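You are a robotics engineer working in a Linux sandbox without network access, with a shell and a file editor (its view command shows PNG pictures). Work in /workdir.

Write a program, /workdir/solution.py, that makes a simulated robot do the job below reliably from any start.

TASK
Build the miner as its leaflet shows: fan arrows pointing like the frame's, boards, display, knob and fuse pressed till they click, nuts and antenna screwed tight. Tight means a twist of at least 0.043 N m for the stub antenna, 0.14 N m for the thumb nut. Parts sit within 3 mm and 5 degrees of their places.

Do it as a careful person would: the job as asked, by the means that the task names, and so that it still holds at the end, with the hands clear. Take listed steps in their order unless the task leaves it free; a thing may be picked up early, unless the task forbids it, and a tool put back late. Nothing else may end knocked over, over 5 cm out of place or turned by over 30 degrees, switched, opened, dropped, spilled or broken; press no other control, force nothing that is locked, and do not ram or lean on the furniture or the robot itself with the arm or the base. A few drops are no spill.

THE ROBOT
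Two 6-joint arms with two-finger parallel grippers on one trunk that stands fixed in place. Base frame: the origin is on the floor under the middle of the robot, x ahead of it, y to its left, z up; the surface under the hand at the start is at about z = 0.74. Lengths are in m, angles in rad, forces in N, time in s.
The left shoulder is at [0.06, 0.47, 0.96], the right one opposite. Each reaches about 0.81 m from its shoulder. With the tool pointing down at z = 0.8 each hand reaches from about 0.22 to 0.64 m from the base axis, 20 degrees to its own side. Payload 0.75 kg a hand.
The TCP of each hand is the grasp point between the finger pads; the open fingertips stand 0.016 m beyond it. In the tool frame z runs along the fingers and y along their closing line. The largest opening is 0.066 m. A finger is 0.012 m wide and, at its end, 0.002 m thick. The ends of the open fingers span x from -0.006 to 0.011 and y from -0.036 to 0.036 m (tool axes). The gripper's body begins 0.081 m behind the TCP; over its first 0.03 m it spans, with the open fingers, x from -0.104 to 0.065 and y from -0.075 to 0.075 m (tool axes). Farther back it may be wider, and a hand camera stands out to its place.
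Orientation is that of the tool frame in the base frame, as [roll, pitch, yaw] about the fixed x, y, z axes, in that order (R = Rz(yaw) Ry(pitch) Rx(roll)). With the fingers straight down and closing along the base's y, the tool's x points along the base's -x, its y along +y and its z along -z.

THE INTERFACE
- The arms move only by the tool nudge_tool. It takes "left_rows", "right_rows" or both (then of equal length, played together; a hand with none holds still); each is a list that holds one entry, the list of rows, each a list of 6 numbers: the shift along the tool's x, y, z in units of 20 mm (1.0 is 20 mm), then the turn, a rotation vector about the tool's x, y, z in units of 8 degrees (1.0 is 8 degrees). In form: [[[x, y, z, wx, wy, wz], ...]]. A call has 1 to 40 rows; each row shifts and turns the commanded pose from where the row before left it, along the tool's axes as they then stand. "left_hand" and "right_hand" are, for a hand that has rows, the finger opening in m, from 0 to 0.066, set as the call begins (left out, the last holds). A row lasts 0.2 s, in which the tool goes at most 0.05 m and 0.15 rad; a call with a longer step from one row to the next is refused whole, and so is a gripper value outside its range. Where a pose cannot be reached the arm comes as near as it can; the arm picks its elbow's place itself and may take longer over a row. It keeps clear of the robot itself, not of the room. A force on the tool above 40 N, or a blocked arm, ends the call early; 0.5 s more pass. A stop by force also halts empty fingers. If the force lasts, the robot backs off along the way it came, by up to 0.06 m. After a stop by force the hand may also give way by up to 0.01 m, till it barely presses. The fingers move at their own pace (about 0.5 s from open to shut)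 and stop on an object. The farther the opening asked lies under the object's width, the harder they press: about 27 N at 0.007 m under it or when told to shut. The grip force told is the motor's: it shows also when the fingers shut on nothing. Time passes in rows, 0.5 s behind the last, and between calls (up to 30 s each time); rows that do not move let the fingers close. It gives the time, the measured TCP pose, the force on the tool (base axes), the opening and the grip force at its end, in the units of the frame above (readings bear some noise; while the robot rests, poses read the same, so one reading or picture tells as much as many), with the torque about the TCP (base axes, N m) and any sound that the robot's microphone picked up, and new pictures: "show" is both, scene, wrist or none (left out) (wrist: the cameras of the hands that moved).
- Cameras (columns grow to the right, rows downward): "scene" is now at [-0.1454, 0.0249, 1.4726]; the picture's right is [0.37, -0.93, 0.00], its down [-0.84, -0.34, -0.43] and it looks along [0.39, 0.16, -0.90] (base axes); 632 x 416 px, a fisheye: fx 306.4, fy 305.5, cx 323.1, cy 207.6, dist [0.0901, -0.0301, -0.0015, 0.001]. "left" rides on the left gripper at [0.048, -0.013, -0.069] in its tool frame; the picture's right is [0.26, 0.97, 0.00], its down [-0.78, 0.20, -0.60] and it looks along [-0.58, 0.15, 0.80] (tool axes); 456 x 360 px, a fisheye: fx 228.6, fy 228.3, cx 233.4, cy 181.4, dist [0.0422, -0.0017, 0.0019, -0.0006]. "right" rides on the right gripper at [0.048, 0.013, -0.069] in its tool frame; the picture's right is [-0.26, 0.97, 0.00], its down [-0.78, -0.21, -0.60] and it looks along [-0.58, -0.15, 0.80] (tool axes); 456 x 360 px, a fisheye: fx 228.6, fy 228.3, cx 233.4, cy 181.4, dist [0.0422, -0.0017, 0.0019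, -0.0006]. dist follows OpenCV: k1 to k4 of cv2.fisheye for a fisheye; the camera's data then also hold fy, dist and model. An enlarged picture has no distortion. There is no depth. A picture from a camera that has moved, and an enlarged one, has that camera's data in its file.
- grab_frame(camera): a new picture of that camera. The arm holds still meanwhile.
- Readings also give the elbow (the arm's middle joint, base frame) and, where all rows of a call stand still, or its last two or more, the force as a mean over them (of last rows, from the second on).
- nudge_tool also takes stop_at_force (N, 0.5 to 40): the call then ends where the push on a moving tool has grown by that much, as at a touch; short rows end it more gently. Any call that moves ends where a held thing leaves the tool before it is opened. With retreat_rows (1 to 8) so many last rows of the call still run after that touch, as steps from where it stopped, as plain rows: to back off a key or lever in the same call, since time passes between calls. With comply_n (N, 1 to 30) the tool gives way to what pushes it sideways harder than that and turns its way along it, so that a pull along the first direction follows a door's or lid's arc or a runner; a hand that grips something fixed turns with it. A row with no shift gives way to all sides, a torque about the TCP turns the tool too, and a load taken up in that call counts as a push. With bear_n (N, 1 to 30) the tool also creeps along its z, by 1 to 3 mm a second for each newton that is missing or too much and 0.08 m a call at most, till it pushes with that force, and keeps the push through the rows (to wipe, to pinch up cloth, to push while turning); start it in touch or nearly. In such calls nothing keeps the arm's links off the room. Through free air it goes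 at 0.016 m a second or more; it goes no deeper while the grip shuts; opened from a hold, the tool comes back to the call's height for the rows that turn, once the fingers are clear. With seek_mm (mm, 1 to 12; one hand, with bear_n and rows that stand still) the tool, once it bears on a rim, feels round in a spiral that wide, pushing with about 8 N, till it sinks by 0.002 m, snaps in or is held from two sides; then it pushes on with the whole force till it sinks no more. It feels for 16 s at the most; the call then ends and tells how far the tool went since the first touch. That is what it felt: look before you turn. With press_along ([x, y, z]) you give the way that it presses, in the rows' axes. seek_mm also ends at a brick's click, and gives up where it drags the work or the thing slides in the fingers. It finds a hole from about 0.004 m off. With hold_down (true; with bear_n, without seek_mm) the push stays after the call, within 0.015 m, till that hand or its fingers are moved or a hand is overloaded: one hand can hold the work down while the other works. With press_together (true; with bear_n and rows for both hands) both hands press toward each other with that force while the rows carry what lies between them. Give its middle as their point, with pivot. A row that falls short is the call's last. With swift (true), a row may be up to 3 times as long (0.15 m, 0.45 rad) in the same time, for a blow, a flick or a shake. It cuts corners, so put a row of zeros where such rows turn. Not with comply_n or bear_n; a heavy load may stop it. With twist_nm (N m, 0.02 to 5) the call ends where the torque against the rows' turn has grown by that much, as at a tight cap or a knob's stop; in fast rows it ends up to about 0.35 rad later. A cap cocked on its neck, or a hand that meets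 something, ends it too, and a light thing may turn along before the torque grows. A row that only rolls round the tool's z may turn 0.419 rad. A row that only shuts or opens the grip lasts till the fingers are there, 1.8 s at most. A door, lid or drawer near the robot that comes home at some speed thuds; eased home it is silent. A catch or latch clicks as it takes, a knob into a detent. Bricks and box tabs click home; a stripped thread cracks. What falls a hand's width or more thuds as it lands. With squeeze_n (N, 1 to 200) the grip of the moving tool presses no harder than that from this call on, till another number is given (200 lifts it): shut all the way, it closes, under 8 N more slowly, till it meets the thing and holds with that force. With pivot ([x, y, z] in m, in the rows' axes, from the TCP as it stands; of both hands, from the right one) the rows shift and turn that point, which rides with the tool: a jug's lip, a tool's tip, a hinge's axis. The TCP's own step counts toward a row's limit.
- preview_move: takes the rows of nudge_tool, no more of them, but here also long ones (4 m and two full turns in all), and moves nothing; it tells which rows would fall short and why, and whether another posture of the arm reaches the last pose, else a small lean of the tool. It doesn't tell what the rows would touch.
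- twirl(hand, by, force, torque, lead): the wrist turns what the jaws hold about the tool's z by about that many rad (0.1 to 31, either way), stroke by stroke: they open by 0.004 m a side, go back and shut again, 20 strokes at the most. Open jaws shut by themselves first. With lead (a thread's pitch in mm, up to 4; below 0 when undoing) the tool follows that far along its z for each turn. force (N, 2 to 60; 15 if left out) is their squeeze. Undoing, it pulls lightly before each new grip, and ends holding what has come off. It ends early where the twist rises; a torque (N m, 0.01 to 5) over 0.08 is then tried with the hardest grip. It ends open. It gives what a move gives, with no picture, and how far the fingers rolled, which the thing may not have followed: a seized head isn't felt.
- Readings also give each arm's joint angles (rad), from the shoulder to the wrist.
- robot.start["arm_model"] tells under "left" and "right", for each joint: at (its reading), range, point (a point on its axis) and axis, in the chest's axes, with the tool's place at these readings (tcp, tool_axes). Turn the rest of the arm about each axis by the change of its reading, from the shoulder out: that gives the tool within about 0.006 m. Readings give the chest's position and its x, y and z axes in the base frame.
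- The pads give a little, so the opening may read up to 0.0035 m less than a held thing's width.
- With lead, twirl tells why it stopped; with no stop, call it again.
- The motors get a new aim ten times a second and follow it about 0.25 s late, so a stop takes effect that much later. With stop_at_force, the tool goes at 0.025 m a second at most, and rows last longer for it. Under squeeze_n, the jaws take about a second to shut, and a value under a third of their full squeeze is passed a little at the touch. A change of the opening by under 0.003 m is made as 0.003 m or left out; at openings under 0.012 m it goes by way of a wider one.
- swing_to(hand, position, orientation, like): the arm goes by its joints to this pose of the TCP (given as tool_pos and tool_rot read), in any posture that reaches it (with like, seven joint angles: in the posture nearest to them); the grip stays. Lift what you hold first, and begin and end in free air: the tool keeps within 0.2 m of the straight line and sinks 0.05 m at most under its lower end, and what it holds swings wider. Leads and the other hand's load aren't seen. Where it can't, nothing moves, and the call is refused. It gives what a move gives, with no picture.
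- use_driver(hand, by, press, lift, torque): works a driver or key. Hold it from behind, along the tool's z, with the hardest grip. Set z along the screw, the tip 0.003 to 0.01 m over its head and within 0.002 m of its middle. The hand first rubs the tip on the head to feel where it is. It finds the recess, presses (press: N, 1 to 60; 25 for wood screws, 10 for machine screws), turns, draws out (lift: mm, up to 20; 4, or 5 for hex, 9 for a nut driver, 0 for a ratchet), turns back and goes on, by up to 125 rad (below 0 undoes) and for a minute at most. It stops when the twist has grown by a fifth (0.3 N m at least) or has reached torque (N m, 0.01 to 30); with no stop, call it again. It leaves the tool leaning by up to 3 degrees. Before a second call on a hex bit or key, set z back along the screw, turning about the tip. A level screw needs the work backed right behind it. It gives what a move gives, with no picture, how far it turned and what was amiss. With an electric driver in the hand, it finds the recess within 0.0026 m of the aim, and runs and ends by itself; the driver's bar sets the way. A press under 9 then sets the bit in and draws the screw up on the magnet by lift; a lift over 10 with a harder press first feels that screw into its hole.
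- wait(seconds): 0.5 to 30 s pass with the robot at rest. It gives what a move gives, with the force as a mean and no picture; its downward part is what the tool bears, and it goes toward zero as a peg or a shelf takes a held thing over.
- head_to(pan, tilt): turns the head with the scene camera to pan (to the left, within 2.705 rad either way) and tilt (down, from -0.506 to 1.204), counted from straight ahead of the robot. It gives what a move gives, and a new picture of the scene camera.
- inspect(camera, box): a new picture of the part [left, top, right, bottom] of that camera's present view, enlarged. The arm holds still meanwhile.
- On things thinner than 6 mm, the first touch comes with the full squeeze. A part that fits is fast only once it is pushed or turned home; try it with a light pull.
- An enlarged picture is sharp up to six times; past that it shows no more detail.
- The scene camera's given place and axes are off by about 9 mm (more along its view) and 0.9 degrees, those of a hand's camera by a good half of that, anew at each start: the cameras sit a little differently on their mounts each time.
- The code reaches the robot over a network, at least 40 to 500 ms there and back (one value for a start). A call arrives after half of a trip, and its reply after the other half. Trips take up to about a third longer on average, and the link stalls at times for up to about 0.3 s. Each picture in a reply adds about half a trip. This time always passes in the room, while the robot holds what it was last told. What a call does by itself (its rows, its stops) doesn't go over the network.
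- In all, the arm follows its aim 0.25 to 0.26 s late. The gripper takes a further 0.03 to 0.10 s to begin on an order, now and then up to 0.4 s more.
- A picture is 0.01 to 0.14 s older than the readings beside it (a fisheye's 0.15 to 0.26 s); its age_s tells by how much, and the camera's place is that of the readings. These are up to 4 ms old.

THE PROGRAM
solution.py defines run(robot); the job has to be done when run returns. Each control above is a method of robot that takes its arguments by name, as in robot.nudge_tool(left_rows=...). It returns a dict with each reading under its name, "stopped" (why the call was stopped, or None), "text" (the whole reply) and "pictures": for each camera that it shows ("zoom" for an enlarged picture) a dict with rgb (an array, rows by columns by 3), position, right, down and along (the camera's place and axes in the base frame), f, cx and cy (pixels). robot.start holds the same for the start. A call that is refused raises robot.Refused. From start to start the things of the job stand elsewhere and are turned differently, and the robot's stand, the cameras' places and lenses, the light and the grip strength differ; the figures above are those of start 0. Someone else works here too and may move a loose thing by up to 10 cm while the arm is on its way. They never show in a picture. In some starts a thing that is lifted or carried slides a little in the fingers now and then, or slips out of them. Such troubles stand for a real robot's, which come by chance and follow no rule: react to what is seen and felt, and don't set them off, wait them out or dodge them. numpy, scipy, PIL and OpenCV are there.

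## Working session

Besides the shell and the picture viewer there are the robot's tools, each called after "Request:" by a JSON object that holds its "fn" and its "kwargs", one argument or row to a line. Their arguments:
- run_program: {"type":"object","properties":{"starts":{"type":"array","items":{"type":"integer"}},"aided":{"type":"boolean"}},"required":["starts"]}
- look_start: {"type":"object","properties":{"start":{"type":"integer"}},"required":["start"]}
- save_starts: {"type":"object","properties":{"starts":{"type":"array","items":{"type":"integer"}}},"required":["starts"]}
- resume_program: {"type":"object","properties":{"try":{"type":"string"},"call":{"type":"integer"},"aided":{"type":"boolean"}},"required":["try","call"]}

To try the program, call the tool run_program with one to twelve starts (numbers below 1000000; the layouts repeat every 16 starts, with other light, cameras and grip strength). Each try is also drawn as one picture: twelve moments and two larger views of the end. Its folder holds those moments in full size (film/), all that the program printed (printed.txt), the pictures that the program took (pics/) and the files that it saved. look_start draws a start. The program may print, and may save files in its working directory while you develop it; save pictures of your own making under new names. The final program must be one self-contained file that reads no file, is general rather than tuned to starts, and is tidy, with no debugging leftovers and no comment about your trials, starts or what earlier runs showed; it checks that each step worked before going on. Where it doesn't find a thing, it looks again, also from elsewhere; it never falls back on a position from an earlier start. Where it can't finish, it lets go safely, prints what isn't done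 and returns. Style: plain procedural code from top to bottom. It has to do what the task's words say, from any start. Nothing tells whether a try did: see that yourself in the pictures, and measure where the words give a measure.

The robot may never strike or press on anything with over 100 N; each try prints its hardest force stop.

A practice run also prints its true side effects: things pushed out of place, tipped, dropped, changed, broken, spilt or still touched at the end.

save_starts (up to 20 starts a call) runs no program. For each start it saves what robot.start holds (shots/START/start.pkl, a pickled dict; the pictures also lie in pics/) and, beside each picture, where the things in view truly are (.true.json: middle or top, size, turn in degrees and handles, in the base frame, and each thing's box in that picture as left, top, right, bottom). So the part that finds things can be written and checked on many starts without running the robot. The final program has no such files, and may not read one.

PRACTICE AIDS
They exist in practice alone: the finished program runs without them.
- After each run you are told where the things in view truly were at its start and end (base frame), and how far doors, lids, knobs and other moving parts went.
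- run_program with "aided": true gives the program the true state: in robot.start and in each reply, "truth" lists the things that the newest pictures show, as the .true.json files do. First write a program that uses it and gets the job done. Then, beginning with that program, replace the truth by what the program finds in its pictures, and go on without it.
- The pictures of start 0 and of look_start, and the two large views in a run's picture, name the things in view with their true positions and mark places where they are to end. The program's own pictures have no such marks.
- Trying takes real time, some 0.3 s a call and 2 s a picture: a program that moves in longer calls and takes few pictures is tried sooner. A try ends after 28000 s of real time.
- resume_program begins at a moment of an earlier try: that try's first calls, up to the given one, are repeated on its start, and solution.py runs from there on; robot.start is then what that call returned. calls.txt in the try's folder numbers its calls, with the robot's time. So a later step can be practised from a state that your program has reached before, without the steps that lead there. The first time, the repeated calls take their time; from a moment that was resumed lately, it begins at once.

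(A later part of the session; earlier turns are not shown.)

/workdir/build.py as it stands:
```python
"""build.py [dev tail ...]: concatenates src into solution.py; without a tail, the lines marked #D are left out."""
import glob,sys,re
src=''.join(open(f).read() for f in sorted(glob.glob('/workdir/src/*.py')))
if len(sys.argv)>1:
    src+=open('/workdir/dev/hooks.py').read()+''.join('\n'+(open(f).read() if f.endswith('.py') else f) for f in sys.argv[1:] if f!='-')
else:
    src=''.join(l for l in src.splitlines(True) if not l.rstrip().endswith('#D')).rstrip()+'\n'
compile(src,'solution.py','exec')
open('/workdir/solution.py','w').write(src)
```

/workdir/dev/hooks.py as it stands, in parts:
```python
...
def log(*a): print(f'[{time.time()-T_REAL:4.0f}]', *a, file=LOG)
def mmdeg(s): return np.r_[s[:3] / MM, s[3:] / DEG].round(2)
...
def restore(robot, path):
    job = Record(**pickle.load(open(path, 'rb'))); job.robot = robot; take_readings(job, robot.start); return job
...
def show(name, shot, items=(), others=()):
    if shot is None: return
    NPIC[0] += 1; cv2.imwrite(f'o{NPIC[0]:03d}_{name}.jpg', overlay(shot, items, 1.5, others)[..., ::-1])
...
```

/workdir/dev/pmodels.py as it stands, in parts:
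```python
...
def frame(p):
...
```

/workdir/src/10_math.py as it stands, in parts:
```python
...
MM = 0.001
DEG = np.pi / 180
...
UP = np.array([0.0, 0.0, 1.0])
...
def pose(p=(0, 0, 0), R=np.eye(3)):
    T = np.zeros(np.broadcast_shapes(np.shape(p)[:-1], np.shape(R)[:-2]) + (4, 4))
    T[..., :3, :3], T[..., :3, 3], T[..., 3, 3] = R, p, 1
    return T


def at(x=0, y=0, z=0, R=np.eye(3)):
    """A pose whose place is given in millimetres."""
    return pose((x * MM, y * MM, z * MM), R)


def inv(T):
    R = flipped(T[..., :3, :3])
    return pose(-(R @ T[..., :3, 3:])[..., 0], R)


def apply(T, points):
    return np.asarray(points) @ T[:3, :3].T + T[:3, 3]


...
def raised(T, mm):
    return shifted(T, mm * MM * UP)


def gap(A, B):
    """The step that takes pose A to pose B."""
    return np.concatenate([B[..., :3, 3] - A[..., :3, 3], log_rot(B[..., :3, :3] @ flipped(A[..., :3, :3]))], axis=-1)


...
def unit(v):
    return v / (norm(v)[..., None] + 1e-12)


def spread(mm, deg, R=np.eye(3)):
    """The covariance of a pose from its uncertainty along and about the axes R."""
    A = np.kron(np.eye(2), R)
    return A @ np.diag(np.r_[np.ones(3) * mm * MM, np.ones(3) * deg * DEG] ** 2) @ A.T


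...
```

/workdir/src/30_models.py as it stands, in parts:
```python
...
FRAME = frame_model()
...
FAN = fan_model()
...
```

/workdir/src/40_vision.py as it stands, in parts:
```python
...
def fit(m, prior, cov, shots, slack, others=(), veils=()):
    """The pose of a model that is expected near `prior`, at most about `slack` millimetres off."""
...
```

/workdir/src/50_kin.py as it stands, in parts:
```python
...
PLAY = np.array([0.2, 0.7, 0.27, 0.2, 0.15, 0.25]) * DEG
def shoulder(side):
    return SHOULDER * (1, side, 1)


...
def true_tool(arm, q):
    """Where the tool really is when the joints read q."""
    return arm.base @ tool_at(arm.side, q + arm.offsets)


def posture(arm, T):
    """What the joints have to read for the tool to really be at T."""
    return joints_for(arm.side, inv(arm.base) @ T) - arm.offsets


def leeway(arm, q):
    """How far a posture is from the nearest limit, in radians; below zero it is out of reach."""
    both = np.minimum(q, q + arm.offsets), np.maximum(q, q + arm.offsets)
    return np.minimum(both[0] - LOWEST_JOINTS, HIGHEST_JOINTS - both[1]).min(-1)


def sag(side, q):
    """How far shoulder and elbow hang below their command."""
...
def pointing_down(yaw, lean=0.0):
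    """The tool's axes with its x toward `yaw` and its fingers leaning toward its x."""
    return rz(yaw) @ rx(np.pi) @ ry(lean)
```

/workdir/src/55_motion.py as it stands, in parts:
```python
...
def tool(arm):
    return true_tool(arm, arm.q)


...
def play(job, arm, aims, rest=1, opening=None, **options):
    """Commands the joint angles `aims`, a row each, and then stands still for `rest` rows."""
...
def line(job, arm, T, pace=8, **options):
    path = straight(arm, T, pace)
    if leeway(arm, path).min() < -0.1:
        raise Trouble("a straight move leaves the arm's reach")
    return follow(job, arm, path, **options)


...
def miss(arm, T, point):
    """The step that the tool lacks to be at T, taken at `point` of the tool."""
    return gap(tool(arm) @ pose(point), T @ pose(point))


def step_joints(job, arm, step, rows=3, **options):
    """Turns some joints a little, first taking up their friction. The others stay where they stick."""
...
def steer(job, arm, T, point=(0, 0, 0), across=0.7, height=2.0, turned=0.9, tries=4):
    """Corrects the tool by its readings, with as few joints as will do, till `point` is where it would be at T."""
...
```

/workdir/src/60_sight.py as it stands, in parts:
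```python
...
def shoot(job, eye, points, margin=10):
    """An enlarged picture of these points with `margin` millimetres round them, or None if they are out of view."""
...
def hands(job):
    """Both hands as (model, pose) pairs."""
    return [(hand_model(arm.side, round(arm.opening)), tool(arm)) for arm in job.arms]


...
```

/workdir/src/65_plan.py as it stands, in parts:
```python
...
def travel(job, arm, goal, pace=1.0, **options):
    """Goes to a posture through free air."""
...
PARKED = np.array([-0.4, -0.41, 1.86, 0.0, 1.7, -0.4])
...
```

View /workdir/dev/m.jpg

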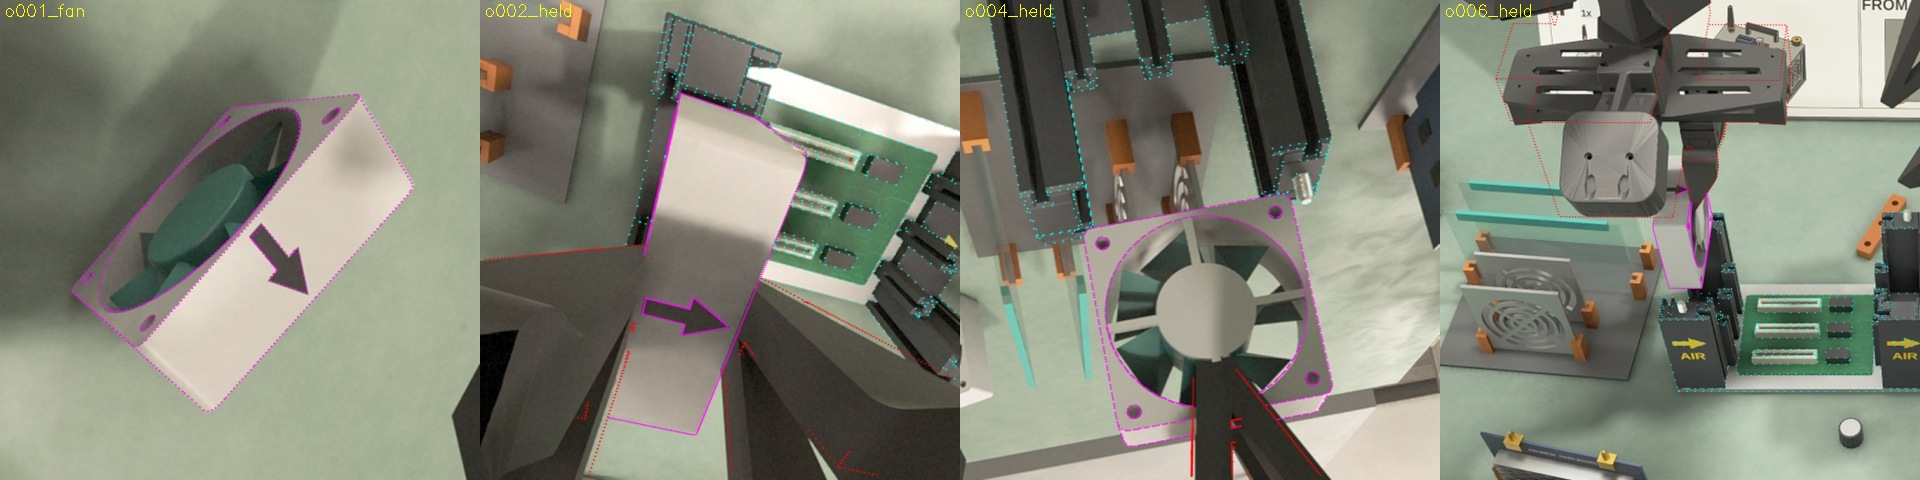

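```bash
cd /workdir && cat runs/026_start0/log.txt; cat dev/sh.py dev/lib.py dev/pmodels.py dev/mont.py; ls runs
```

```text
[   3] fan [-0.1   0.83  0.29 -0.01 -0.06  0.29] 0.7189580746753171
[   3] [ 0.1   0.03  2.57  0.07  0.56 -1.59]
[   4] at [ 0.09 -0.62 -0.38  0.17  0.03 -0.39]
[   5] opening 16.5 27.3
[   6] [ 0.68  0.45  1.49  0.05  1.23 -2.47] 0.5105102327160274
[  12] left fan [-0.24  0.92  1.52 -0.68  0.4   0.31] 0.7482164171029478 600 frame [-0.18  0.27 -0.02 -0.03  0.01  0.02] 0.7304359262912237 493
[  12] right fan [-0.59 -0.55  0.5  -0.27 -0.08  0.45] 0.5777494354381439 600 frame [-0.42  0.02 -0.03 -0.03  0.08  0.04] 0.7020335278047721 327
[  12] scene fan [-0.93  0.67  0.12 -0.57  0.52  0.19] 0.7448719982448578 332 frame [ 0.07  0.14  0.12 -0.05  0.03  0.05] 0.7191484346009792 600
[  12] checkpoint hover call 69
import sys,glob,cv2
sys.path.insert(0,'/workdir/dev')
from mont import montage
run=sorted(glob.glob(f'/workdir/runs/{sys.argv[1]}*'))[-1] if not sys.argv[1].startswith('/') else sys.argv[1]
fs=[f for p in sys.argv[2].split(',') for f in sorted(glob.glob(f'{run}/{p}*.jpg')+glob.glob(f'{run}/{p}*.png'))]
montage([cv2.imread(f)[...,::-1] for f in fs],'/workdir/dev/m.jpg',int(sys.argv[3]),int(sys.argv[4]),[f.split('/')[-1][:-4] for f in fs])
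import glob,pickle,sys,time
sys.path.insert(0,'/workdir/dev')
for f in sorted(glob.glob('/workdir/src/*.py')): exec(compile(open(f).read(),f,'exec'))
def log(*a): print(*a)
def show(*a,**k): pass
def trace(*a): pass
exec(open('/workdir/dev/pmodels.py').read())
from mont import gam,montage
np.set_printoptions(precision=3,suppress=True,linewidth=200)
def loadv(run): return [pickle.load(open(f,'rb')) for f in sorted(glob.glob(f'/workdir/runs/{run}*/v*.pkl'))]
def mmdeg(s): return np.r_[s[:3]/MM,s[3:]/DEG].round(2)
def overlay(shot,items,k=2,others=(),crop=False):
    im=cv2.resize(gam(shot.rgb),None,fx=k,fy=k,interpolation=cv2.INTER_CUBIC); allp=[]
    for n,(m,T) in enumerate(items):
        e=edge_samples(m,T,shot,[x for j,x in enumerate(items) if j!=n]+list(others),1500)
        for u,v in (e.uv+0.5)*k-0.5: cv2.circle(im,(int(round(u*16)),int(round(v*16))),9,[(255,0,255),(0,255,255),(255,0,0),(0,80,255)][n%4],-1,cv2.LINE_AA,4)
        allp.append(e.uv*k)
    if crop:
        a=np.vstack(allp)
        if len(a):
            c=(a.min(0)+a.max(0))/2; w=min((a.max(0)-a.min(0)).max()/2+25,im.shape[0]/2); c=np.clip(c,w,np.array(im.shape[1::-1])-w)
            im=im[int(c[1]-w):int(c[1]+w),int(c[0]-w):int(c[0]+w)]
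    return im
def ba(fn,par,groups,fixed=(),its=((8,3),(5,1.5),(4,1),(3,.7),(3,.6)),psig=1.0,verbose=True):
    """groups: list of Record(shots,T,prior,cov[,others]); refines par in place and each T"""
    names=[k for k in par if k not in fixed]; p0=np.array([par[k] for k in names],float); n=len(names)
    for reach,width in its:
        data=[]; cache={}
        def built(ex):
            if ex not in cache:
                m=model(fn(Record(**par),*ex)); D=[]
                for k in names:
                    q=dict(par); q[k]+=0.01; m2=model(fn(Record(**q),*ex)); D.append(((m2.starts-m.starts)/0.01,(m2.ends-m.ends)/0.01))
                cache[ex]=m,np.array([d[0] for d in D]),np.array([d[1] for d in D])
            return cache[ex]
        for g in groups:
            for s in g.shots:
                m,DS,DE=built(getattr(s,'extra',()))
                e=edge_samples(m,g.T,s,getattr(g,'others',()),2500)
                if len(e.uv)<10: continue
                i,o,st=edge_candidates(e,s,reach); J=edge_slopes(e,g.T,s)
                dp=(DS[:,e.edge]*(1-e.t)[:,None]+DE[:,e.edge]*e.t[:,None])@g.T[:3,:3].T
                data.append((g,np.c_[np.einsum('kni,ni->nk',dp,J[:,:3]),J],i,o,st,e.trust))
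        x=np.zeros(n+6*len(groups)); cur=np.array([par[k] for k in names]); gi={id(g):j for j,g in enumerate(groups)}
        for w in np.geomspace(width*1.5,width,4):
            H=np.zeros((len(x),len(x))); b=np.zeros(len(x)); H[:n,:n]+=np.eye(n)/psig**2; b[:n]-=(cur-p0)/psig**2
            for j,g in enumerate(groups):
                sl=slice(n+6*j,n+6*j+6); F=np.linalg.inv(g.cov); H[sl,sl]+=F; b[sl]-=F@gap(g.prior,g.T)
            for g,J,i,o,st,tr in data:
                ix=np.r_[:n,n+6*gi[id(g)]+np.arange(6)]; mt=st**2*np.exp(-.5*((o-(J@x[ix])[i])/w)**2); wt=mt/(np.bincount(i,mt,len(J))[i]+.15)
                H[np.ix_(ix,ix)]+=J.T@(J*(tr*np.bincount(i,wt,len(J)))[:,None])/(3*w)**2; b[ix]+=J.T@(tr*np.bincount(i,wt*o,len(J)))/(3*w)**2
            x=np.linalg.solve(H,b)
        for k,d in zip(names,x): par[k]=float(par[k]+d)
        for j,g in enumerate(groups): g.T=moved(g.T,x[n+6*j:n+6*j+6])
    sd=np.sqrt(np.diag(np.linalg.inv(H)))[:n]
    if verbose: print(', '.join(f'{k}={par[k]:.2f}'+('?' if s>0.15 else '') for k,s in zip(names,sd)))
    return m
def rect(shot,To,plane,val,ur,vr,res,grid=5,g=0.65):
    u=np.arange(ur[0],ur[1],res); v=np.arange(vr[1],vr[0],-res); U,V=np.meshgrid(u,v); W=np.full(U.shape,val)
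    Pt={'z':(U,V,W),'y':(U,W,V),'x':(W,U,V)}[plane]; Pt=np.stack(Pt,-1).reshape(-1,3)/1000
    uv=pixels(shot,apply(To,Pt)).reshape(*U.shape,2).astype(np.float32)
    im=gam(cv2.remap(shot.rgb,uv[...,0],uv[...,1],cv2.INTER_CUBIC),g); ov=im.copy()
    for a in np.arange(np.ceil(ur[0]/grid)*grid,ur[1],grid):
        c=int(round((a-ur[0])/res)); cv2.line(ov,(c,0),(c,9999),(0,255,255),1); cv2.putText(im,f'{a:g}',(c+1,im.shape[0]-4),0,0.4,(255,0,0),1)
    for a in np.arange(np.ceil(vr[0]/grid)*grid,vr[1],grid):
        c=int(round((vr[1]-a)/res)); cv2.line(ov,(0,c),(9999,c),(0,255,255),1); cv2.putText(im,f'{a:g}',(1,c-2),0,0.4,(255,0,0),1)
    return cv2.addWeighted(im,0.78,ov,0.22,0)
def prof(shot,To,a,b,thr=0.012):
    """edges along the segment a->b (mm, object frame), averaged sideways"""
    a=np.array(a,float);b=np.array(b,float); L=norm(b-a); t=np.arange(0,L,0.02); d=(b-a)/L
    uv=pixels(shot,apply(To,(a+t[:,None]*d)*MM)); n=unit(uv[-1]-uv[0])[::-1]*(1,-1)
    p=np.mean([cv2.remap(shot.tones,(uv+k*n).astype(np.float32)[None],None,cv2.INTER_CUBIC)[0] for k in range(-3,4)],0)
    px=norm(uv[-1]-uv[0])/len(t); from scipy.ndimage import gaussian_filter1d as gf
    g=gf(p,0.3/px,axis=0,order=1)/px; s=norm(g); k=np.argmax(abs(d))
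    return ' '.join(f'{(a+t[i]*d)[k]:.2f}({g[i,0]*100:+.0f})' for i in range(1,len(t)-1) if s[i]>s[i-1] and s[i]>=s[i+1] and s[i]>thr)
def views_of(run):
    V=loadv(run); T0,T,X=pickle.load(open(f'/workdir/dev/sfm{run}.pkl','rb'))
    return [[make_shot(z,T[k]) for z in V[k]['zooms']] for k in range(len(V))]
def groups(m,To,S,ks,slack=12,cov=None,show=True):
    G=[]
    for k in ks:
        f=fit(m,To,spread(6,4) if cov is None else cov,S[k][:1],slack); G.append(Record(shots=S[k],T=f.T,prior=f.T,cov=spread(4,3),k=k,score=f.score))
        if show: print(k,mmdeg(gap(To,f.T)),round(f.score,2),f.count)
    return G
def savepar(n,par): pickle.dump(par,open(f'/workdir/dev/par_{n}.pkl','wb'))
def getpar(n):
    import os
    f=f'/workdir/dev/par_{n}.pkl'
    return {**P[n],**pickle.load(open(f,'rb'))} if os.path.exists(f) else dict(P[n])
def M(n,*a): return model(globals()[n](Record(**getpar(n)),*a))
def finger_veils(run):
    V=loadv(run); T0,T,X=pickle.load(open(f'/workdir/dev/sfm{run}.pkl','rb')); import base0 as B; fm=M('fingers',66)
    off={'left':at(10.7,-1.9,-2.6),'right':at(-.7,1.6,5.8)}
    return [(fm,T[k]@inv(T0[k])@B.pose(v,v['hand'])@off[v['hand']]) for k,v in enumerate(V)]

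def caljob(path='/workdir/runs/020_start0/cp_cal.pkl'): return Record(**pickle.load(open(path,'rb')))
def views_of(run):
    job=caljob(); out=[]
    for v in loadv(run):
        arm=job.arms[v['hand']=='right']; q=joints_for(arm.side,read_pose(v,arm.name)); S=[]
        for z in v['zooms']:
            s=make_shot(z,eye_pose(arm.eye,q,inv(tool_at(arm.side,q))@camera_pose(z))); s.veil=(hand_model(arm.side,66),true_tool(arm,q)); S.append(s)
        out.append(S)
    return out
# parametric models for dimension fitting
MAT=(105,125,100); BLACK=(48,45,46); SILVER=(215,205,195); GREEN=(45,115,60); CREAM=(235,220,185); GOLD=(215,160,50)
YELLOW=(225,175,15); WHITE=(235,228,215); NAVY=(28,38,58); ORANGE=(195,95,35); COPPER=(205,105,45); TEAL=(45,150,130)
RED=(160,40,35); BLUE=(25,65,150); DARK=(14,12,12); GREY=(85,80,78); STEEL=(170,162,152); FINGER=(22,20,18); GLASS=(110,175,155)

def frame(p):
    S=[box(SILVER,-85,85,-45,45,p.zb-3,p.zb), prism(GREEN,rounded(46,34,2),p.zb,p.zp)]
    for y in (-22,0,22):
        S+=socket(CREAM,p.sx,y,p.zp,p.zs,(p.sa,p.sb),(p.sc,p.sd),p.sv)
        S.append(box(BLACK,14,30,y-4,y+4,p.zp,p.zc))
    for a in (1,-1):
        S.append(box(BLACK,a*p.fx,a*85,-p.yf,p.yf,p.zb,p.zf))
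        S+=arrow(YELLOW,a*69,0,p.zf,p.al,p.ash,p.ah,p.ab)
        for y in (-22,0,22):
            S.append(box(BLACK,a*p.g1,a*p.g2,y-p.gc,y+p.gc,p.zb,p.zg,p.gv))
            for b in (1,-1): S.append(box(BLACK,a*p.g0,a*p.g3,y+b*p.ga,y+b*p.gb,p.zb,p.zg,p.gv))
        for b in (1,-1):
            for x0,x1,y0,y1,v in ((p.x1,85,p.yr,45,p.bv),(p.xa,p.xb,p.yg,45,p.bv),(p.x3,p.x2,p.yr,45,p.bw),(p.x4,p.xa,p.yf,45,p.bv),(p.xd,p.xc,p.yf,p.y1,p.bv),(p.x6,p.x5,p.yr,p.y1,p.bv),(p.x6,p.xc,p.y2,45,p.bv)):
                S.append(box(BLACK,a*x0,a*x1,b*y0,b*y1,p.zb,p.zt,v))
            S+=arrow(YELLOW,a*69,p.bz,b*45,p.bl,p.bsh,p.bh,p.bb,'xzy')
        S.append(lathe(SILVER,a*p.tx,a*p.ty,[(p.zt,p.tr),(p.tz-p.tb,p.tr),(p.tz,p.tr2)]))
    return S
P={}
P['frame']=dict(zb=6,zp=7.5,sx=-14,zs=13.9,sa=22.1,sb=3.8,sc=19.4,sd=1.0,sv=0.9,zc=14.9,fx=53.1,zf=14,al=16.2,ash=1.6,ah=8.2,ab=4.2,
  g0=47.6,g1=52.2,g2=55.8,g3=53,ga=1.2,gb=4.3,gc=3.9,gv=1.0,zg=53.8,bv=0.8,bw=0.6,x1=82.35,x2=79,x3=77.1,xa=78.05,xb=83.2,xc=61.4,xd=55.1,x4=60.5,x5=56,x6=53.1,yr=27.1,yg=33,yf=30.6,y1=37.55,y2=41.45,zt=84,bz=57.9,bl=22.4,bsh=2.3,bh=11.3,bb=5.8,tx=70,ty=38,tr=2.5,tz=92.4,tb=1.65,tr2=1.55)
def fan(p):
    S=[prism(WHITE,[(u,v+30) for u,v in rounded(30,30,p.r)],-p.t,p.t,'xzy')]
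    S+=arrow(GREY,p.a0,0,60,p.al,p.ash,p.ah,p.ab,'yxz')
    for s in (1,-1):
        S.append(lathe(GREY,0,30,[(s*p.t-0.03,p.bore),(s*p.t+0.03,p.bore)],'xzy',36))
        S+=[spot(GREY,a*p.h,30+b*p.h,s*p.t,p.hr,'xzy') for a in (1,-1) for b in (1,-1)]
    return S
P['fan']=dict(r=3,t=10,a0=0,al=16,ash=1.6,ah=8,ab=4,bore=28,h=25,hr=1.8)
def guard(p): return [box(STEEL,-p.w,p.w,-p.t,p.t,0,p.h)]
P['guard']=dict(w=32.5,t=1,h=69)
def panel(p): return [box(GLASS,-60,60,-p.t,p.t,0,p.h,clear=True),box(TEAL,-p.w,p.w,-p.u,p.u,p.z,77)]
P['panel']=dict(t=1.4,h=76.9,w=50,u=1.6,z=72)
def board(p):
    S=[box(NAVY,-51.5,51.5,-p.t,p.t,p.z0,p.z1),box(NAVY,p.ta,p.tb,-p.t,p.t,0,p.z0),box(SILVER,-p.hx,p.hx,-p.hy,-p.t,p.h0,p.h1)]
    for a in (1,-1):
        S+=[box(GOLD,a*p.xt-p.tw,a*p.xt+p.tw,-p.tt,p.tt,p.t0,p.t1),lathe(GOLD,a*p.xt,0,[(p.t1,p.r),(72-p.b,p.r),(72,p.r2)])]
        S+=[box(DARK,a*x-p.cw,a*x+p.cw,p.t,p.ct,z-p.cw,z+p.cw) for x in (p.c0,p.c1) for z in (p.c2,p.c3)]
    return S
P['board']=dict(t=0.8,z0=7,z1=62,ta=-33,tb=5,hx=42,hy=10.5,h0=12,h1=49,xt=30,tw=5,tt=3.5,t0=56,t1=64,r=2,b=1.5,r2=1.1,cw=4,ct=1.8,c0=11.5,c1=34.5,c2=22,c3=38)
def deck(p): return [prism(SILVER,rounded(85,45,3),0,2)]
P['deck']={}
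def ctrl(p): return [prism(RED,rounded(32,20,2),0,1.6)]
P['ctrl']={}
def fingers(p,op):
    S=[]
    for s in (1,-1):
        def ring(z,x0,x1,out=None):
            yi=op/2+p.i0+(16-z)*p.i1/50; yo=op/2+(p.o0+(16-z)*p.o1/50 if out is None else out)
            return [(x0,s*yi,z),(x1,s*yi,z),(x1,s*yo,z),(x0,s*yo,z)]
        b=lambda z:p.b0-(16-z)*p.b1/50
        f=lambda z:p.f0+(16-z)*p.f1/50
        ap=p.ap
        S.append(solid(FINGER,[ring(p.tip,b(p.tip),f(p.tip)),ring(p.za,b(p.za),f(p.za))]))
        S.append(solid(FINGER,[ring(p.za,b(p.za),ap),ring(-36,b(-36),b(-36)+p.wb),ring(-58,b(-58),b(-58)+p.wb,p.o2)]))
        S.append(solid(FINGER,[ring(p.za,ap,f(p.za)),ring(p.zk,f(p.zk)-p.wf,f(p.zk))]))
        S.append(solid(FINGER,[ring(p.zk,f(p.zk)-p.wf,f(p.zk)),ring(p.zl,p.xl-12,p.xl,p.o2),ring(-64,p.xl-6,p.xl,p.o2)]))
        S.append(box(FINGER,p.x0,p.x1,s*(op/2+p.i2),s*(op/2+p.o2),p.ze,p.zb))
        S.append(box(FINGER,p.x2,p.xl-2,s*(op/2+p.i2),s*(op/2+p.o2),p.zc,p.zb))
    return S
P['fingers']=dict(tip=15,i0=0,i1=6,o0=2,o1=20,o2=26,b0=-2.5,b1=19,f0=8,f1=10,za=-2,ap=1.5,wb=7.5,wf=8,zk=-42,zl=-54,xl=28,x0=-20,x1=20,i2=9,zb=-59,x2=-27,zc=-67,ze=-81)
import pickle,sys,glob,cv2,numpy as np
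def gam(im,g=0.65): return (255*(im/255.)**g).astype(np.uint8)
def montage(ims,out,cols=3,size=None,labels=None):
    h=size or max(i.shape[0] for i in ims)
    ims=[cv2.resize(i,(int(i.shape[1]*h/i.shape[0]),h),interpolation=cv2.INTER_CUBIC if h>i.shape[0] else cv2.INTER_AREA) for i in ims]
    w=max(i.shape[1] for i in ims)
    rows=(len(ims)+cols-1)//cols
    M=np.zeros((rows*h,cols*w,3),np.uint8)
    for k,i in enumerate(ims):
        i=np.ascontiguousarray(i)
        if labels: cv2.putText(i,str(labels[k]),(4,16),0,0.55,(255,255,0),1)
        M[k//cols*h:k//cols*h+h,k%cols*w:k%cols*w+i.shape[1]]=i
    cv2.imwrite(out,M[...,::-1],[1,93])
if __name__=='__main__':
    run=sys.argv[1]; ims=[]; lab=[]
    for a in sys.argv[2].split(','):
        v,z=(a.split(':')+['0'])[:2]
        r=pickle.load(open(glob.glob(f'/workdir/runs/{run}*/v{int(v):03d}*.pkl')[0],'rb'))
        ims.append(gam(r['zooms'][int(z)]['rgb'] if z!='w' else r['pictures'][r['hand']]['rgb'])); lab.append(a+str(r['tag'][1:]))
    montage(ims,'/workdir/dev/m.jpg',int(sys.argv[3]),int(sys.argv[4]) if len(sys.argv)>4 else None,lab)
002_start1
003_start0
004_start0
005_start0
006_start0
006_start1
006_start2
006_start3
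006_start4
006_start5
006_start6
006_start7
007_start10
007_start11
007_start12
007_start13
007_start14
007_start15
007_start8
007_start9
008_start0
009_start0
010_start0
011_start0
012_start0
013_start0
014_start0
015_start0
016_start0
017_start0
018_start0
019_start0
020_start0
021_start0
022_start0
023_start0
024_start0
025_start0
026_start0
```

```bash
cd /workdir && cat > dev/t_ins.py <<'EOF'
DATA=[]
def state(job,arm,tag,F,place):
    P=tool(arm)@arm.grip; r=job.reply
    log(tag,mmdeg(gap(pose(),inv(place)@P)),'F',arm.force,'M',r[arm.name+'_torque'],'lag',((arm.aim+sag(arm.side,arm.q)-arm.q)/DEG),'t',r['clock'])
    DATA.append((arm.q.copy(),arm.aim.copy(),arm.force.copy(),np.array(r[arm.name+'_torque']),arm.sure))
def look(job,arm,tag):
    P=tool(arm)@arm.grip; F=job.frame.T
    S=[shoot(job,e,np.vstack([apply(P,FAN.outline),apply(F@at(-66,0,50),FAN.outline[::2])])) for e in job.eyes]
    f=fit(FAN,P,spread(3,3),S,4,others=[(FRAME,F)],veils=hands(job)); g=fit(FRAME,F,spread((2,2,.2),(.1,.1,1)),S,3,veils=hands(job)+[(FAN,P)])
    log(tag,'fan',mmdeg(gap(P,f.T)),round(f.score,2),'frame',mmdeg(gap(F,g.T)),round(g.score,2),'rel',mmdeg(gap(pose(),inv(g.T@at(-66.55,0,14))@f.T)))
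    for s in S[1:]: show(tag,s,[(FAN,f.T),(FRAME,g.T)])
    arm.grip=inv(tool(arm))@f.T; job.frame.T=g.T
def run(robot):
    job=restore(robot,'/workdir/runs/026_start0/cp_hover.pkl'); L,R=job.arms
    log(robot.preview_move(left_rows=[[[0,0,1,0,0,0]]])['text']); job.calls+=1
    look(job,L,'hover')
    F=job.frame.T; place=F@at(-66.55,0,14)
    off=at(2.5,1.0,0)
    point=L.grip[:3,3]
    H=raised(place@off,74)@inv(L.grip)
    line(job,L,H,4); steer(job,L,H,point); state(job,L,'hover',F,place)
    for d in (70,67,64,60,55,50,45):
        line(job,L,raised(place@off,d)@inv(L.grip),3,free=False,rest=2); state(job,L,f'down{d}',F,place)
    look(job,L,'blocked')
    line(job,L,raised(place@off,71)@inv(L.grip),4,free=False,rest=2); state(job,L,f'back',F,place)
    pickle.dump(DATA,open('data.pkl','wb'))
    r=play(job,L,[],rest=3,bear_n=8,seek_mm=4); log(r['text']); state(job,L,'seek',F,place)
    look(job,L,'seek')
    r=play(job,L,[],rest=3,bear_n=8); state(job,L,'bear',F,place)
    r=play(job,L,[],rest=3); state(job,L,'rest',F,place)
    look(job,L,'end')
EOF
python3 build.py "LAYOUT=0" dev/t_ins.py
```

```text
(no output)
```

Request:
{"fn": "resume_program", "kwargs": {
  "try": "026_start0",
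  "call": 69
}}

```text
start 0: the program ran to its end; ended at 237 s after 26 calls; force stops 0; side effects: mn fan1 is still touched; picture: runs/027_start0/film.png
truly, at the start (base frame, m): miner frame middle [0.415, 0.1, 0.786], turned -90.0 degrees; case fan middle [0.554, 0.406, 0.77], turned -65.0 degrees; case fan middle [0.279, 0.442, 0.77], turned -6.0 degrees; fan guard middle [0.402, 0.287, 0.78], turned -96.0 degrees; fan guard middle [0.43, 0.285, 0.78], turned -96.0 degrees; copper bus bar middle [0.508, -0.003, 0.744], turned 111.0 degrees; copper bus bar middle [0.516, 0.052, 0.744], turned -116.0 degrees; side panel middle [0.457, 0.282, 0.784], turned -96.0 degrees; side panel middle [0.485, 0.279, 0.784], turned -96.0 degrees; top deck middle [0.47, -0.131, 0.766], turned -95.0 degrees; hash board middle [0.213, 0.251, 0.78], turned -103.0 degrees; hash board middle [0.248, 0.243, 0.78], turned -103.0 degrees; hash board middle [0.283, 0.235, 0.78], turned -103.0 degrees; thumb nut middle [0.458, -0.375, 0.746], turned -81.0 degrees; thumb nut middle [0.565, -0.134, 0.746], turned 134.0 degrees; control board middle [0.36, -0.132, 0.748], turned 22.0 degrees
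truly, at the end (base frame, m): miner frame middle [0.413, 0.101, 0.786], turned -89.0 degrees; case fan middle [0.554, 0.406, 0.77], turned -65.0 degrees; case fan middle [0.424, 0.163, 0.854], turned -91.0 degrees; fan guard middle [0.402, 0.287, 0.78], turned -96.0 degrees; fan guard middle [0.43, 0.285, 0.78], turned -96.0 degrees; copper bus bar middle [0.508, -0.003, 0.744], turned 111.0 degrees; copper bus bar middle [0.516, 0.052, 0.744], turned -116.0 degrees; side panel middle [0.457, 0.282, 0.784], turned -96.0 degrees; side panel middle [0.485, 0.279, 0.784], turned -96.0 degrees; top deck middle [0.47, -0.131, 0.766], turned -95.0 degrees; hash board middle [0.213, 0.251, 0.78], turned -103.0 degrees; hash board middle [0.248, 0.243, 0.78], turned -103.0 degrees; hash board middle [0.283, 0.235, 0.78], turned -103.0 degrees; control board middle [0.36, -0.132, 0.748], turned 22.0 degrees; speed knob middle [0.334, 0.067, 0.747], turned 121.0 degrees; panel rack middle [0.444, 0.283, 0.751], turned -96.0 degrees
```

```bash
cd /workdir && cat runs/027*/log.txt; tail -3 runs/026*/calls.txt | cut -c1-200
```

```text
[  10] every row is in reach
[  12] hover fan [-0.35  0.8  -0.08 -0.58 -0.17  0.56] 0.6 frame [-0.05  0.16  0.08 -0.01  0.02  0.15] 0.7 rel [-0.78 -0.28 80.84  0.17 -0.3  -0.1 ]
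[  13] hover [ 2.86  1.09 73.21  0.23 -0.22 -0.14] F [-1.6  1.9 -0.5] M [-0.01, 0.05, -0.05] lag [ 0.35  0.67 -0.66 -0.23  0.25  0.44] t 198.8
[  14] down70 [ 2.34  1.86 70.08  0.01  0.19 -0.27] F [-2.7  2.3 -0.6] M [-0.01, 0.02, -0.02] lag [ 0.13  0.39 -0.06 -0.05 -0.36  0.52] t 200.5
[  14] down67 [ 4.04  4.25 69.56  0.52 -0.13  0.12] F [-0.7 -0.1  5.4] M [0.02, -0.08, -0.02] lag [ 0.11  0.54  0.94  0.04 -0.41  0.08] t 201.9
[  15] down64 [ 4.34  4.24 68.92  0.8  -0.27  0.09] F [-1.5  1.  10.2] M [0.12, -0.13, 0.02] lag [ 0.03  0.93  0.93  0.13 -0.33 -0.  ] t 203.5
[  15] down60 [ 5.35  4.8  68.16  1.08 -0.51  0.07] F [-2.3  0.2 10.8] M [0.09, -0.09, 0.0] lag [-0.01  1.29  0.99  0.13 -0.37 -0.03] t 205.1
[  16] down55 [ 6.03  5.98 66.64  1.47 -0.7   0.04] F [-2.5 -0.2 12.8] M [0.08, -0.21, 0.01] lag [-0.05  1.67  1.06  0.25 -0.4  -0.08] t 206.7
[  17] down50 [ 6.51  8.18 65.65  1.97 -0.89 -0.1 ] F [-2.8  2.3 16.2] M [0.09, -0.37, 0.05] lag [-0.02  2.05  1.24  0.45 -0.44  0.01] t 208.3
[  17] down45 [ 6.97 13.77 65.25  2.87 -1.43  0.14] F [-1.6  1.7 19. ] M [0.0, -0.6, -0.03] lag [ 0.28  2.44  1.49  0.64 -0.04 -0.01] t 209.9
[  19] blocked fan [ 5.98 -0.66  1.45 -0.55 -5.89  1.01] 0.55 frame [ 2.98  0.39  0.03  0.    0.01 -0.65] 0.18 rel [ 7.81 16.11 66.67  8.8  -1.87  1.73]
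[  20] back [ 3.09  1.17 70.76  0.19 -0.17  0.31] F [-2.7  0.9 -1.1] M [0.06, -0.01, 0.04] lag [-0.32  0.7  -0.64  0.17  0.35 -0.57] t 213.9
[  27]   call 87 nudge_tool None the left tool went since the first touch: [0.0065, 0.0037, 0.0007]
[  27] clock: 231.7
left_tool_pos: [0.4225, 0.1703, 0.8861]
left_tool_rot: [3.112, 0.142, -0.025]
left_contact_force: [-2.1, 1.6, 9.6]
left_mean force: [-0.15, 0.12, 8.42]
left_torque: [0.0, -0.12, 0.02]
left_opening: 0.0165
left_finger_force: 26.9
left_joint angles: [0.646, 0.548, 0.0, 1.368, 0.11, 1.325, -2.55]
left_elbow: [0.2251, 0.345, 1.1848]
right_tool_pos: [0.43, 0.0284, 0.9322]
right_tool_rot: [-3.066, 0.791, -1.309]
right_contact_force: [-0.7, -0.7, 0.7]
right_mean force: [-0.39, -0.32, 0.3]
right_torque: [-0.01, 0.03, -0.05]
right_opening: 0.0661
right_finger_force: 0.1
right_joint angles: [0.74, 0.71, 0.0, 1.119, 0.798, 0.977, -1.41]
right_elbow: [0.2379, -0.3079, 1.1491]
left joints allow a turn about the tool's z of: [0.524, -5.585]
the left tool went since the first touch: [0.0065, 0.0037, 0.0007]
chest position: [-0.0003, -0.0002, 0.9602]
chest axes: [[1.0, 0.0, 0.0002], [0.0, 1.0, 0.0], [-0.0002, 0.0, 1.0]]
head pan, tilt: [0.0, 0.901]
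[  27] seek [ 2.48 11.44 69.63  0.8  -0.91 -0.41] F [-2.1  1.6  9.6] M [0.0, -0.12, 0.02] lag [ 0.57 -0.03  0.46  0.09  0.84  1.1 ] t 231.7
[  29] seek fan [ 0.16 -0.27  0.24 -0.17 -0.64 -0.32] 0.58 frame [ 0.57  1.65  0.03 -0.02  0.    0.46] 0.25 rel [ 4.81  7.85 69.83  1.45 -1.05 -0.55]
[  29] bear [ 4.08  9.75 69.57  1.38 -0.96 -0.92] F [-1.7  0.7  8.6] M [0.03, -0.1, -0.01] lag [ 0.28 -0.03  0.39  0.15  0.81  0.97] t 234.7
[  30] rest [ 4.08  9.85 69.57  1.38 -0.96 -0.92] F [-0.3  1.4  7.5] M [0.06, -0.1, 0.0] lag [ 0.29 -0.04  0.42  0.15  0.8   0.98] t 236.0
[  32] end fan [ 0.07  0.29 -0.22  0.09 -0.1   0.02] 0.55 frame [-5.87 -0.64 -0.04 -0.02 -0.02  0.84] 0.69 rel [ 5.36 12.94 69.37  1.47 -0.85 -1.56]
67 193.3 s inspect
68 193.7 s inspect
69 194.1 s inspect
```

```bash
cd /workdir && cat dev/t_steer.py; tail -25 runs/025*/log.txt; python3 dev/sh.py 027 o 4 420
```

```text
def run(robot):
    job=restore(robot,'/workdir/runs/020_start0/cp_cal.pkl'); rng=np.random.default_rng(1); out=[]
    np.set_printoptions(precision=1,floatmode='fixed',sign=' ')
    for arm in job.arms:
        arm.play=np.zeros((2,6))
        for k in range(8):
            while True:
                T=pose((rng.uniform(.27,.42),arm.side*rng.uniform(-.02,.12),rng.uniform(.88,.91)),pointing_down(rng.uniform(-1,1)+2*arm.side,0))
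                if leeway(arm,posture(arm,T))>0.05 and leeway(arm,posture(arm,raised(T,30)))>0: break
            travel(job,arm,posture(arm,raised(T,30)),pace=1.5,free=False)
            A=A0=aim_pose(arm,arm.aim); P=np.array([0,0,0.05]); u=unit((T[:3,3]-shoulder(arm.side))*(1,1,0)); B_=np.array([u,np.cross(UP,u),UP]); E=[]
            def go(B,n):
                rows=[r.tolist() for i in range(n) for r in rows_to(moved(A,gap(A,B)*i/n),moved(A,gap(A,B)*(i+1)/n))]
                call(job,'nudge_tool',**{arm.name+'_rows':[rows]}); return B
            A=go(raised(A,-14),4)
            for i,(dz,g) in enumerate([(2,1)]*5+[(2,0)]*2 if k%2 else [(0,1)]*5+[(2,0)]*2):
                e=miss(arm,T,P)[:3]*(1,1,0); E.append(B_@e/MM); A=go(shifted(A,g*e-dz*MM*UP),2)
            E.append(B_@miss(arm,T,P)[:3]/MM); E=np.array(E)
            log(arm.name[0],k%2,arm.q[2].round(1),E[:,0],E[:,1])
            A=go(A0,4)
        travel(job,arm,PARKED)
[   4] l 0 1.5 [-3.6  0.6  0.8  0.8  0.9  1.4  1.1 -0.8] [-0.1 -0.3 -0.1 -0.1 -0.0  0.2  0.2  0.3]
[   7] l 1 1.3 [-3.5  1.0  0.9 -0.4 -1.5  0.0  0.9  0.4] [-0.6 -0.5 -0.5  0.5  0.7  0.5  0.6  0.6]
[  10] l 0 0.7 [-2.8  1.2  1.8  0.4  0.3 -0.8 -2.0 -3.3] [ 3.1 -0.3 -0.4 -0.5 -0.5 -0.5 -0.6 -0.5]
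[  13] l 1 1.5 [-3.5  0.3  0.5  0.4 -0.0 -1.1 -1.3 -1.3] [ 2.6 -0.4 -0.7 -0.7 -1.0 -0.7 -0.5 -0.4]
[  16] l 0 1.4 [-3.3  1.0  1.1  1.7 -0.1 -0.3 -1.5 -2.4] [-0.9 -0.6 -0.4 -0.2  0.2  0.3  0.3  1.3]
[  20] l 1 0.9 [-3.0  1.2  0.7 -0.3 -1.4  0.2  0.3 -0.4] [ 2.7  0.9 -0.4 -0.6 -0.5 -0.6 -0.5 -0.9]
[  23] l 0 1.1 [-2.2  1.7  3.1 -0.8 -1.0 -1.0 -2.3 -3.3] [ 2.8  1.6 -0.4 -0.2 -0.3 -0.3 -0.7 -0.7]
[  26] l 1 1.7 [-3.6  0.5 -0.4 -0.1  0.2  0.4  0.5 -0.3] [-1.6  0.3  0.3  0.5  0.8  0.8  0.9  0.8]
[  30] r 0 1.3 [-3.4  1.4  2.1  1.2 -0.5 -0.7 -1.9 -2.5] [ 2.4 -0.9 -0.8 -0.7 -0.8 -0.8 -0.8 -0.8]
[  33] r 1 1.5 [-2.6  0.2  0.0 -0.5  0.2  0.3  0.0 -0.9] [ 0.9  0.5  0.8  0.6 -0.0 -0.1 -1.1 -1.4]
[  36] r 0 1.4 [-3.9  1.5  2.0  2.1  0.4 -1.2 -1.5 -3.1] [-0.8 -1.0 -0.3 -0.3 -0.3  0.3  0.3  0.4]
[  39] r 1 1.0 [-4.6  2.7  3.1 -0.9 -2.8 -1.0 -0.8 -1.6] [ 2.7  0.0 -0.9 -0.9 -1.0 -1.0 -1.0 -1.0]
[  42] r 0 1.6 [-3.8  0.6  0.7  0.7  0.7  0.6  0.3 -1.3] [ 1.6  1.3 -1.3 -1.3 -1.3 -1.3 -1.0 -0.8]
[  45] r 1 1.6 [-5.7  2.0  2.1  1.9  1.2 -1.1 -2.5 -3.8] [-1.2 -1.1  0.4  0.9  0.7  0.7  0.9  0.7]
[  48] r 0 1.2 [-5.7  1.5  1.9  2.7 -1.1 -1.5 -2.8 -4.2] [-2.1 -0.7  0.2  0.4  0.4  0.6  0.6  0.5]
[  50] r 1 0.9 [-4.8  2.4  1.8 -0.5 -2.9 -0.1 -0.2 -0.2] [ 2.7  0.9 -0.1 -0.1 -0.5 -0.4 -0.7 -0.4]
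```

View /workdir/dev/m.jpg

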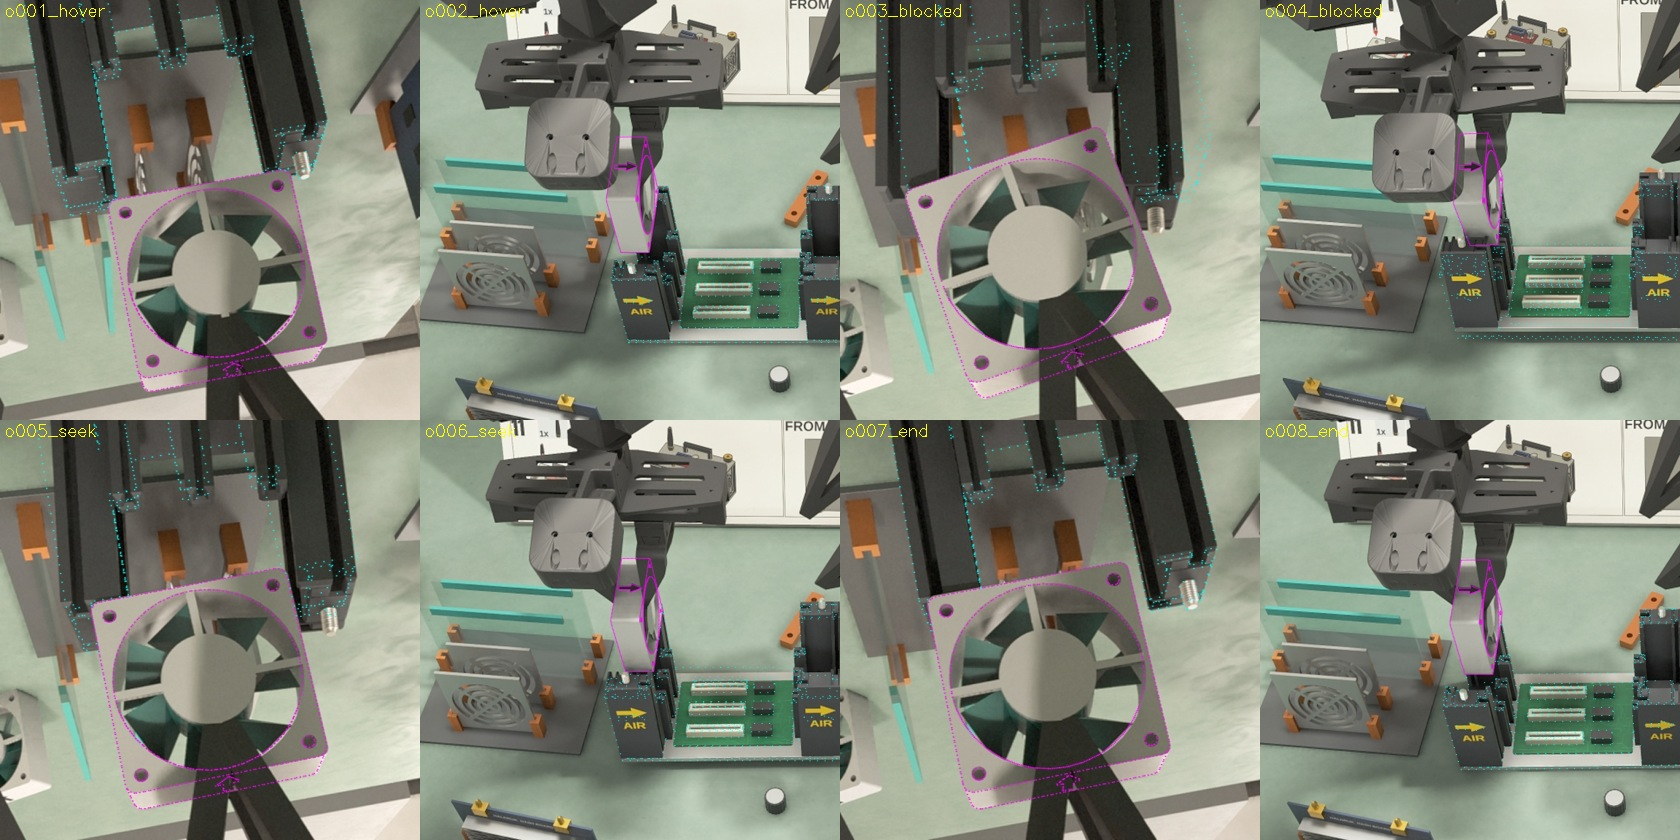

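```bash
cd /workdir && cat > dev/t_steer.py <<'EOF'
def run(robot):
    job=restore(robot,'/workdir/runs/020_start0/cp_cal.pkl'); rng=np.random.default_rng(1); out=[]
    np.set_printoptions(precision=1,floatmode='fixed',sign=' ')
    for arm in job.arms:
        arm.play=np.array([-PLAY,PLAY])
        for k in range(8):
            while True:
                T=pose((rng.uniform(.27,.42),arm.side*rng.uniform(-.02,.12),rng.uniform(.88,.91)),pointing_down(rng.uniform(-1,1)+2*arm.side,0))
                if leeway(arm,posture(arm,T))>0.05 and leeway(arm,posture(arm,raised(T,30)))>0: break
            travel(job,arm,posture(arm,raised(T,20)),pace=1.5)
            P=np.array([0,0,0.06]); u=unit((T[:3,3]-shoulder(arm.side))*(1,1,0)); B_=np.array([u,np.cross(UP,u),UP])
            line(job,arm,raised(T,3),4); c=job.calls; ok=steer(job,arm,raised(T,3),P,tries=6); log(arm.name,ok,job.calls-c,B_@miss(arm,T,P)[:3]/MM)
            for step in (0.4,0.4,-0.9,0.8,-0.8):
                q0=arm.q.copy(); p0=apply(tool(arm),P); d=np.zeros(6); d[1]=step*DEG
                step_joints(job,arm,d,rows=2,rest=0 if k%2 else 1)
                dq=arm.q-q0; qq=q0.copy(); qq[1]=arm.q[1]
                log('   ',step,(dq/DEG*10),B_@(apply(tool(arm),P)-apply(true_tool(arm,qq),P))/MM,(B_@(apply(tool(arm),P)-p0)/MM)[2].round(1))
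        travel(job,arm,PARKED)
EOF
python3 build.py "LAYOUT=0" dev/t_steer.py
```

```text
(no output)
```

Request:
{"fn": "resume_program", "kwargs": {
  "try": "020_start0",
  "call": 54
}}

```text
start 0: the program ran to its end; ended at 431 s after 168 calls; force stops 0; side effects: none; picture: runs/028_start0/film.png
truly, at the start (base frame, m): miner frame middle [0.415, 0.1, 0.786], turned -90.0 degrees; case fan middle [0.554, 0.406, 0.77], turned -65.0 degrees; case fan middle [0.279, 0.442, 0.77], turned -6.0 degrees; fan guard middle [0.402, 0.287, 0.78], turned -96.0 degrees; fan guard middle [0.43, 0.285, 0.78], turned -96.0 degrees; copper bus bar middle [0.508, -0.003, 0.744], turned 111.0 degrees; copper bus bar middle [0.516, 0.052, 0.744], turned -116.0 degrees; side panel middle [0.457, 0.282, 0.784], turned -96.0 degrees; side panel middle [0.485, 0.279, 0.784], turned -96.0 degrees; top deck middle [0.47, -0.131, 0.766], turned -95.0 degrees; hash board middle [0.213, 0.251, 0.78], turned -103.0 degrees; hash board middle [0.248, 0.243, 0.78], turned -103.0 degrees; hash board middle [0.283, 0.235, 0.78], turned -103.0 degrees; thumb nut middle [0.458, -0.375, 0.746], turned -81.0 degrees; thumb nut middle [0.565, -0.134, 0.746], turned 134.0 degrees; control board middle [0.36, -0.132, 0.748], turned 22.0 degrees
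truly, at the end (base frame, m): miner frame middle [0.415, 0.1, 0.786], turned -90.0 degrees; case fan middle [0.554, 0.406, 0.77], turned -65.0 degrees; case fan middle [0.279, 0.442, 0.77], turned -6.0 degrees; fan guard middle [0.402, 0.287, 0.78], turned -96.0 degrees; fan guard middle [0.43, 0.285, 0.78], turned -96.0 degrees; copper bus bar middle [0.508, -0.003, 0.744], turned 111.0 degrees; copper bus bar middle [0.516, 0.052, 0.744], turned -116.0 degrees; side panel middle [0.457, 0.282, 0.784], turned -96.0 degrees; side panel middle [0.485, 0.279, 0.784], turned -96.0 degrees; top deck middle [0.47, -0.131, 0.766], turned -95.0 degrees; hash board middle [0.213, 0.251, 0.78], turned -103.0 degrees; hash board middle [0.248, 0.243, 0.78], turned -103.0 degrees; hash board middle [0.283, 0.235, 0.78], turned -103.0 degrees; thumb nut middle [0.565, -0.134, 0.746], turned 134.0 degrees; control board middle [0.36, -0.132, 0.748], turned 22.0 degrees; speed knob middle [0.334, 0.067, 0.747], turned 121.0 degrees
```

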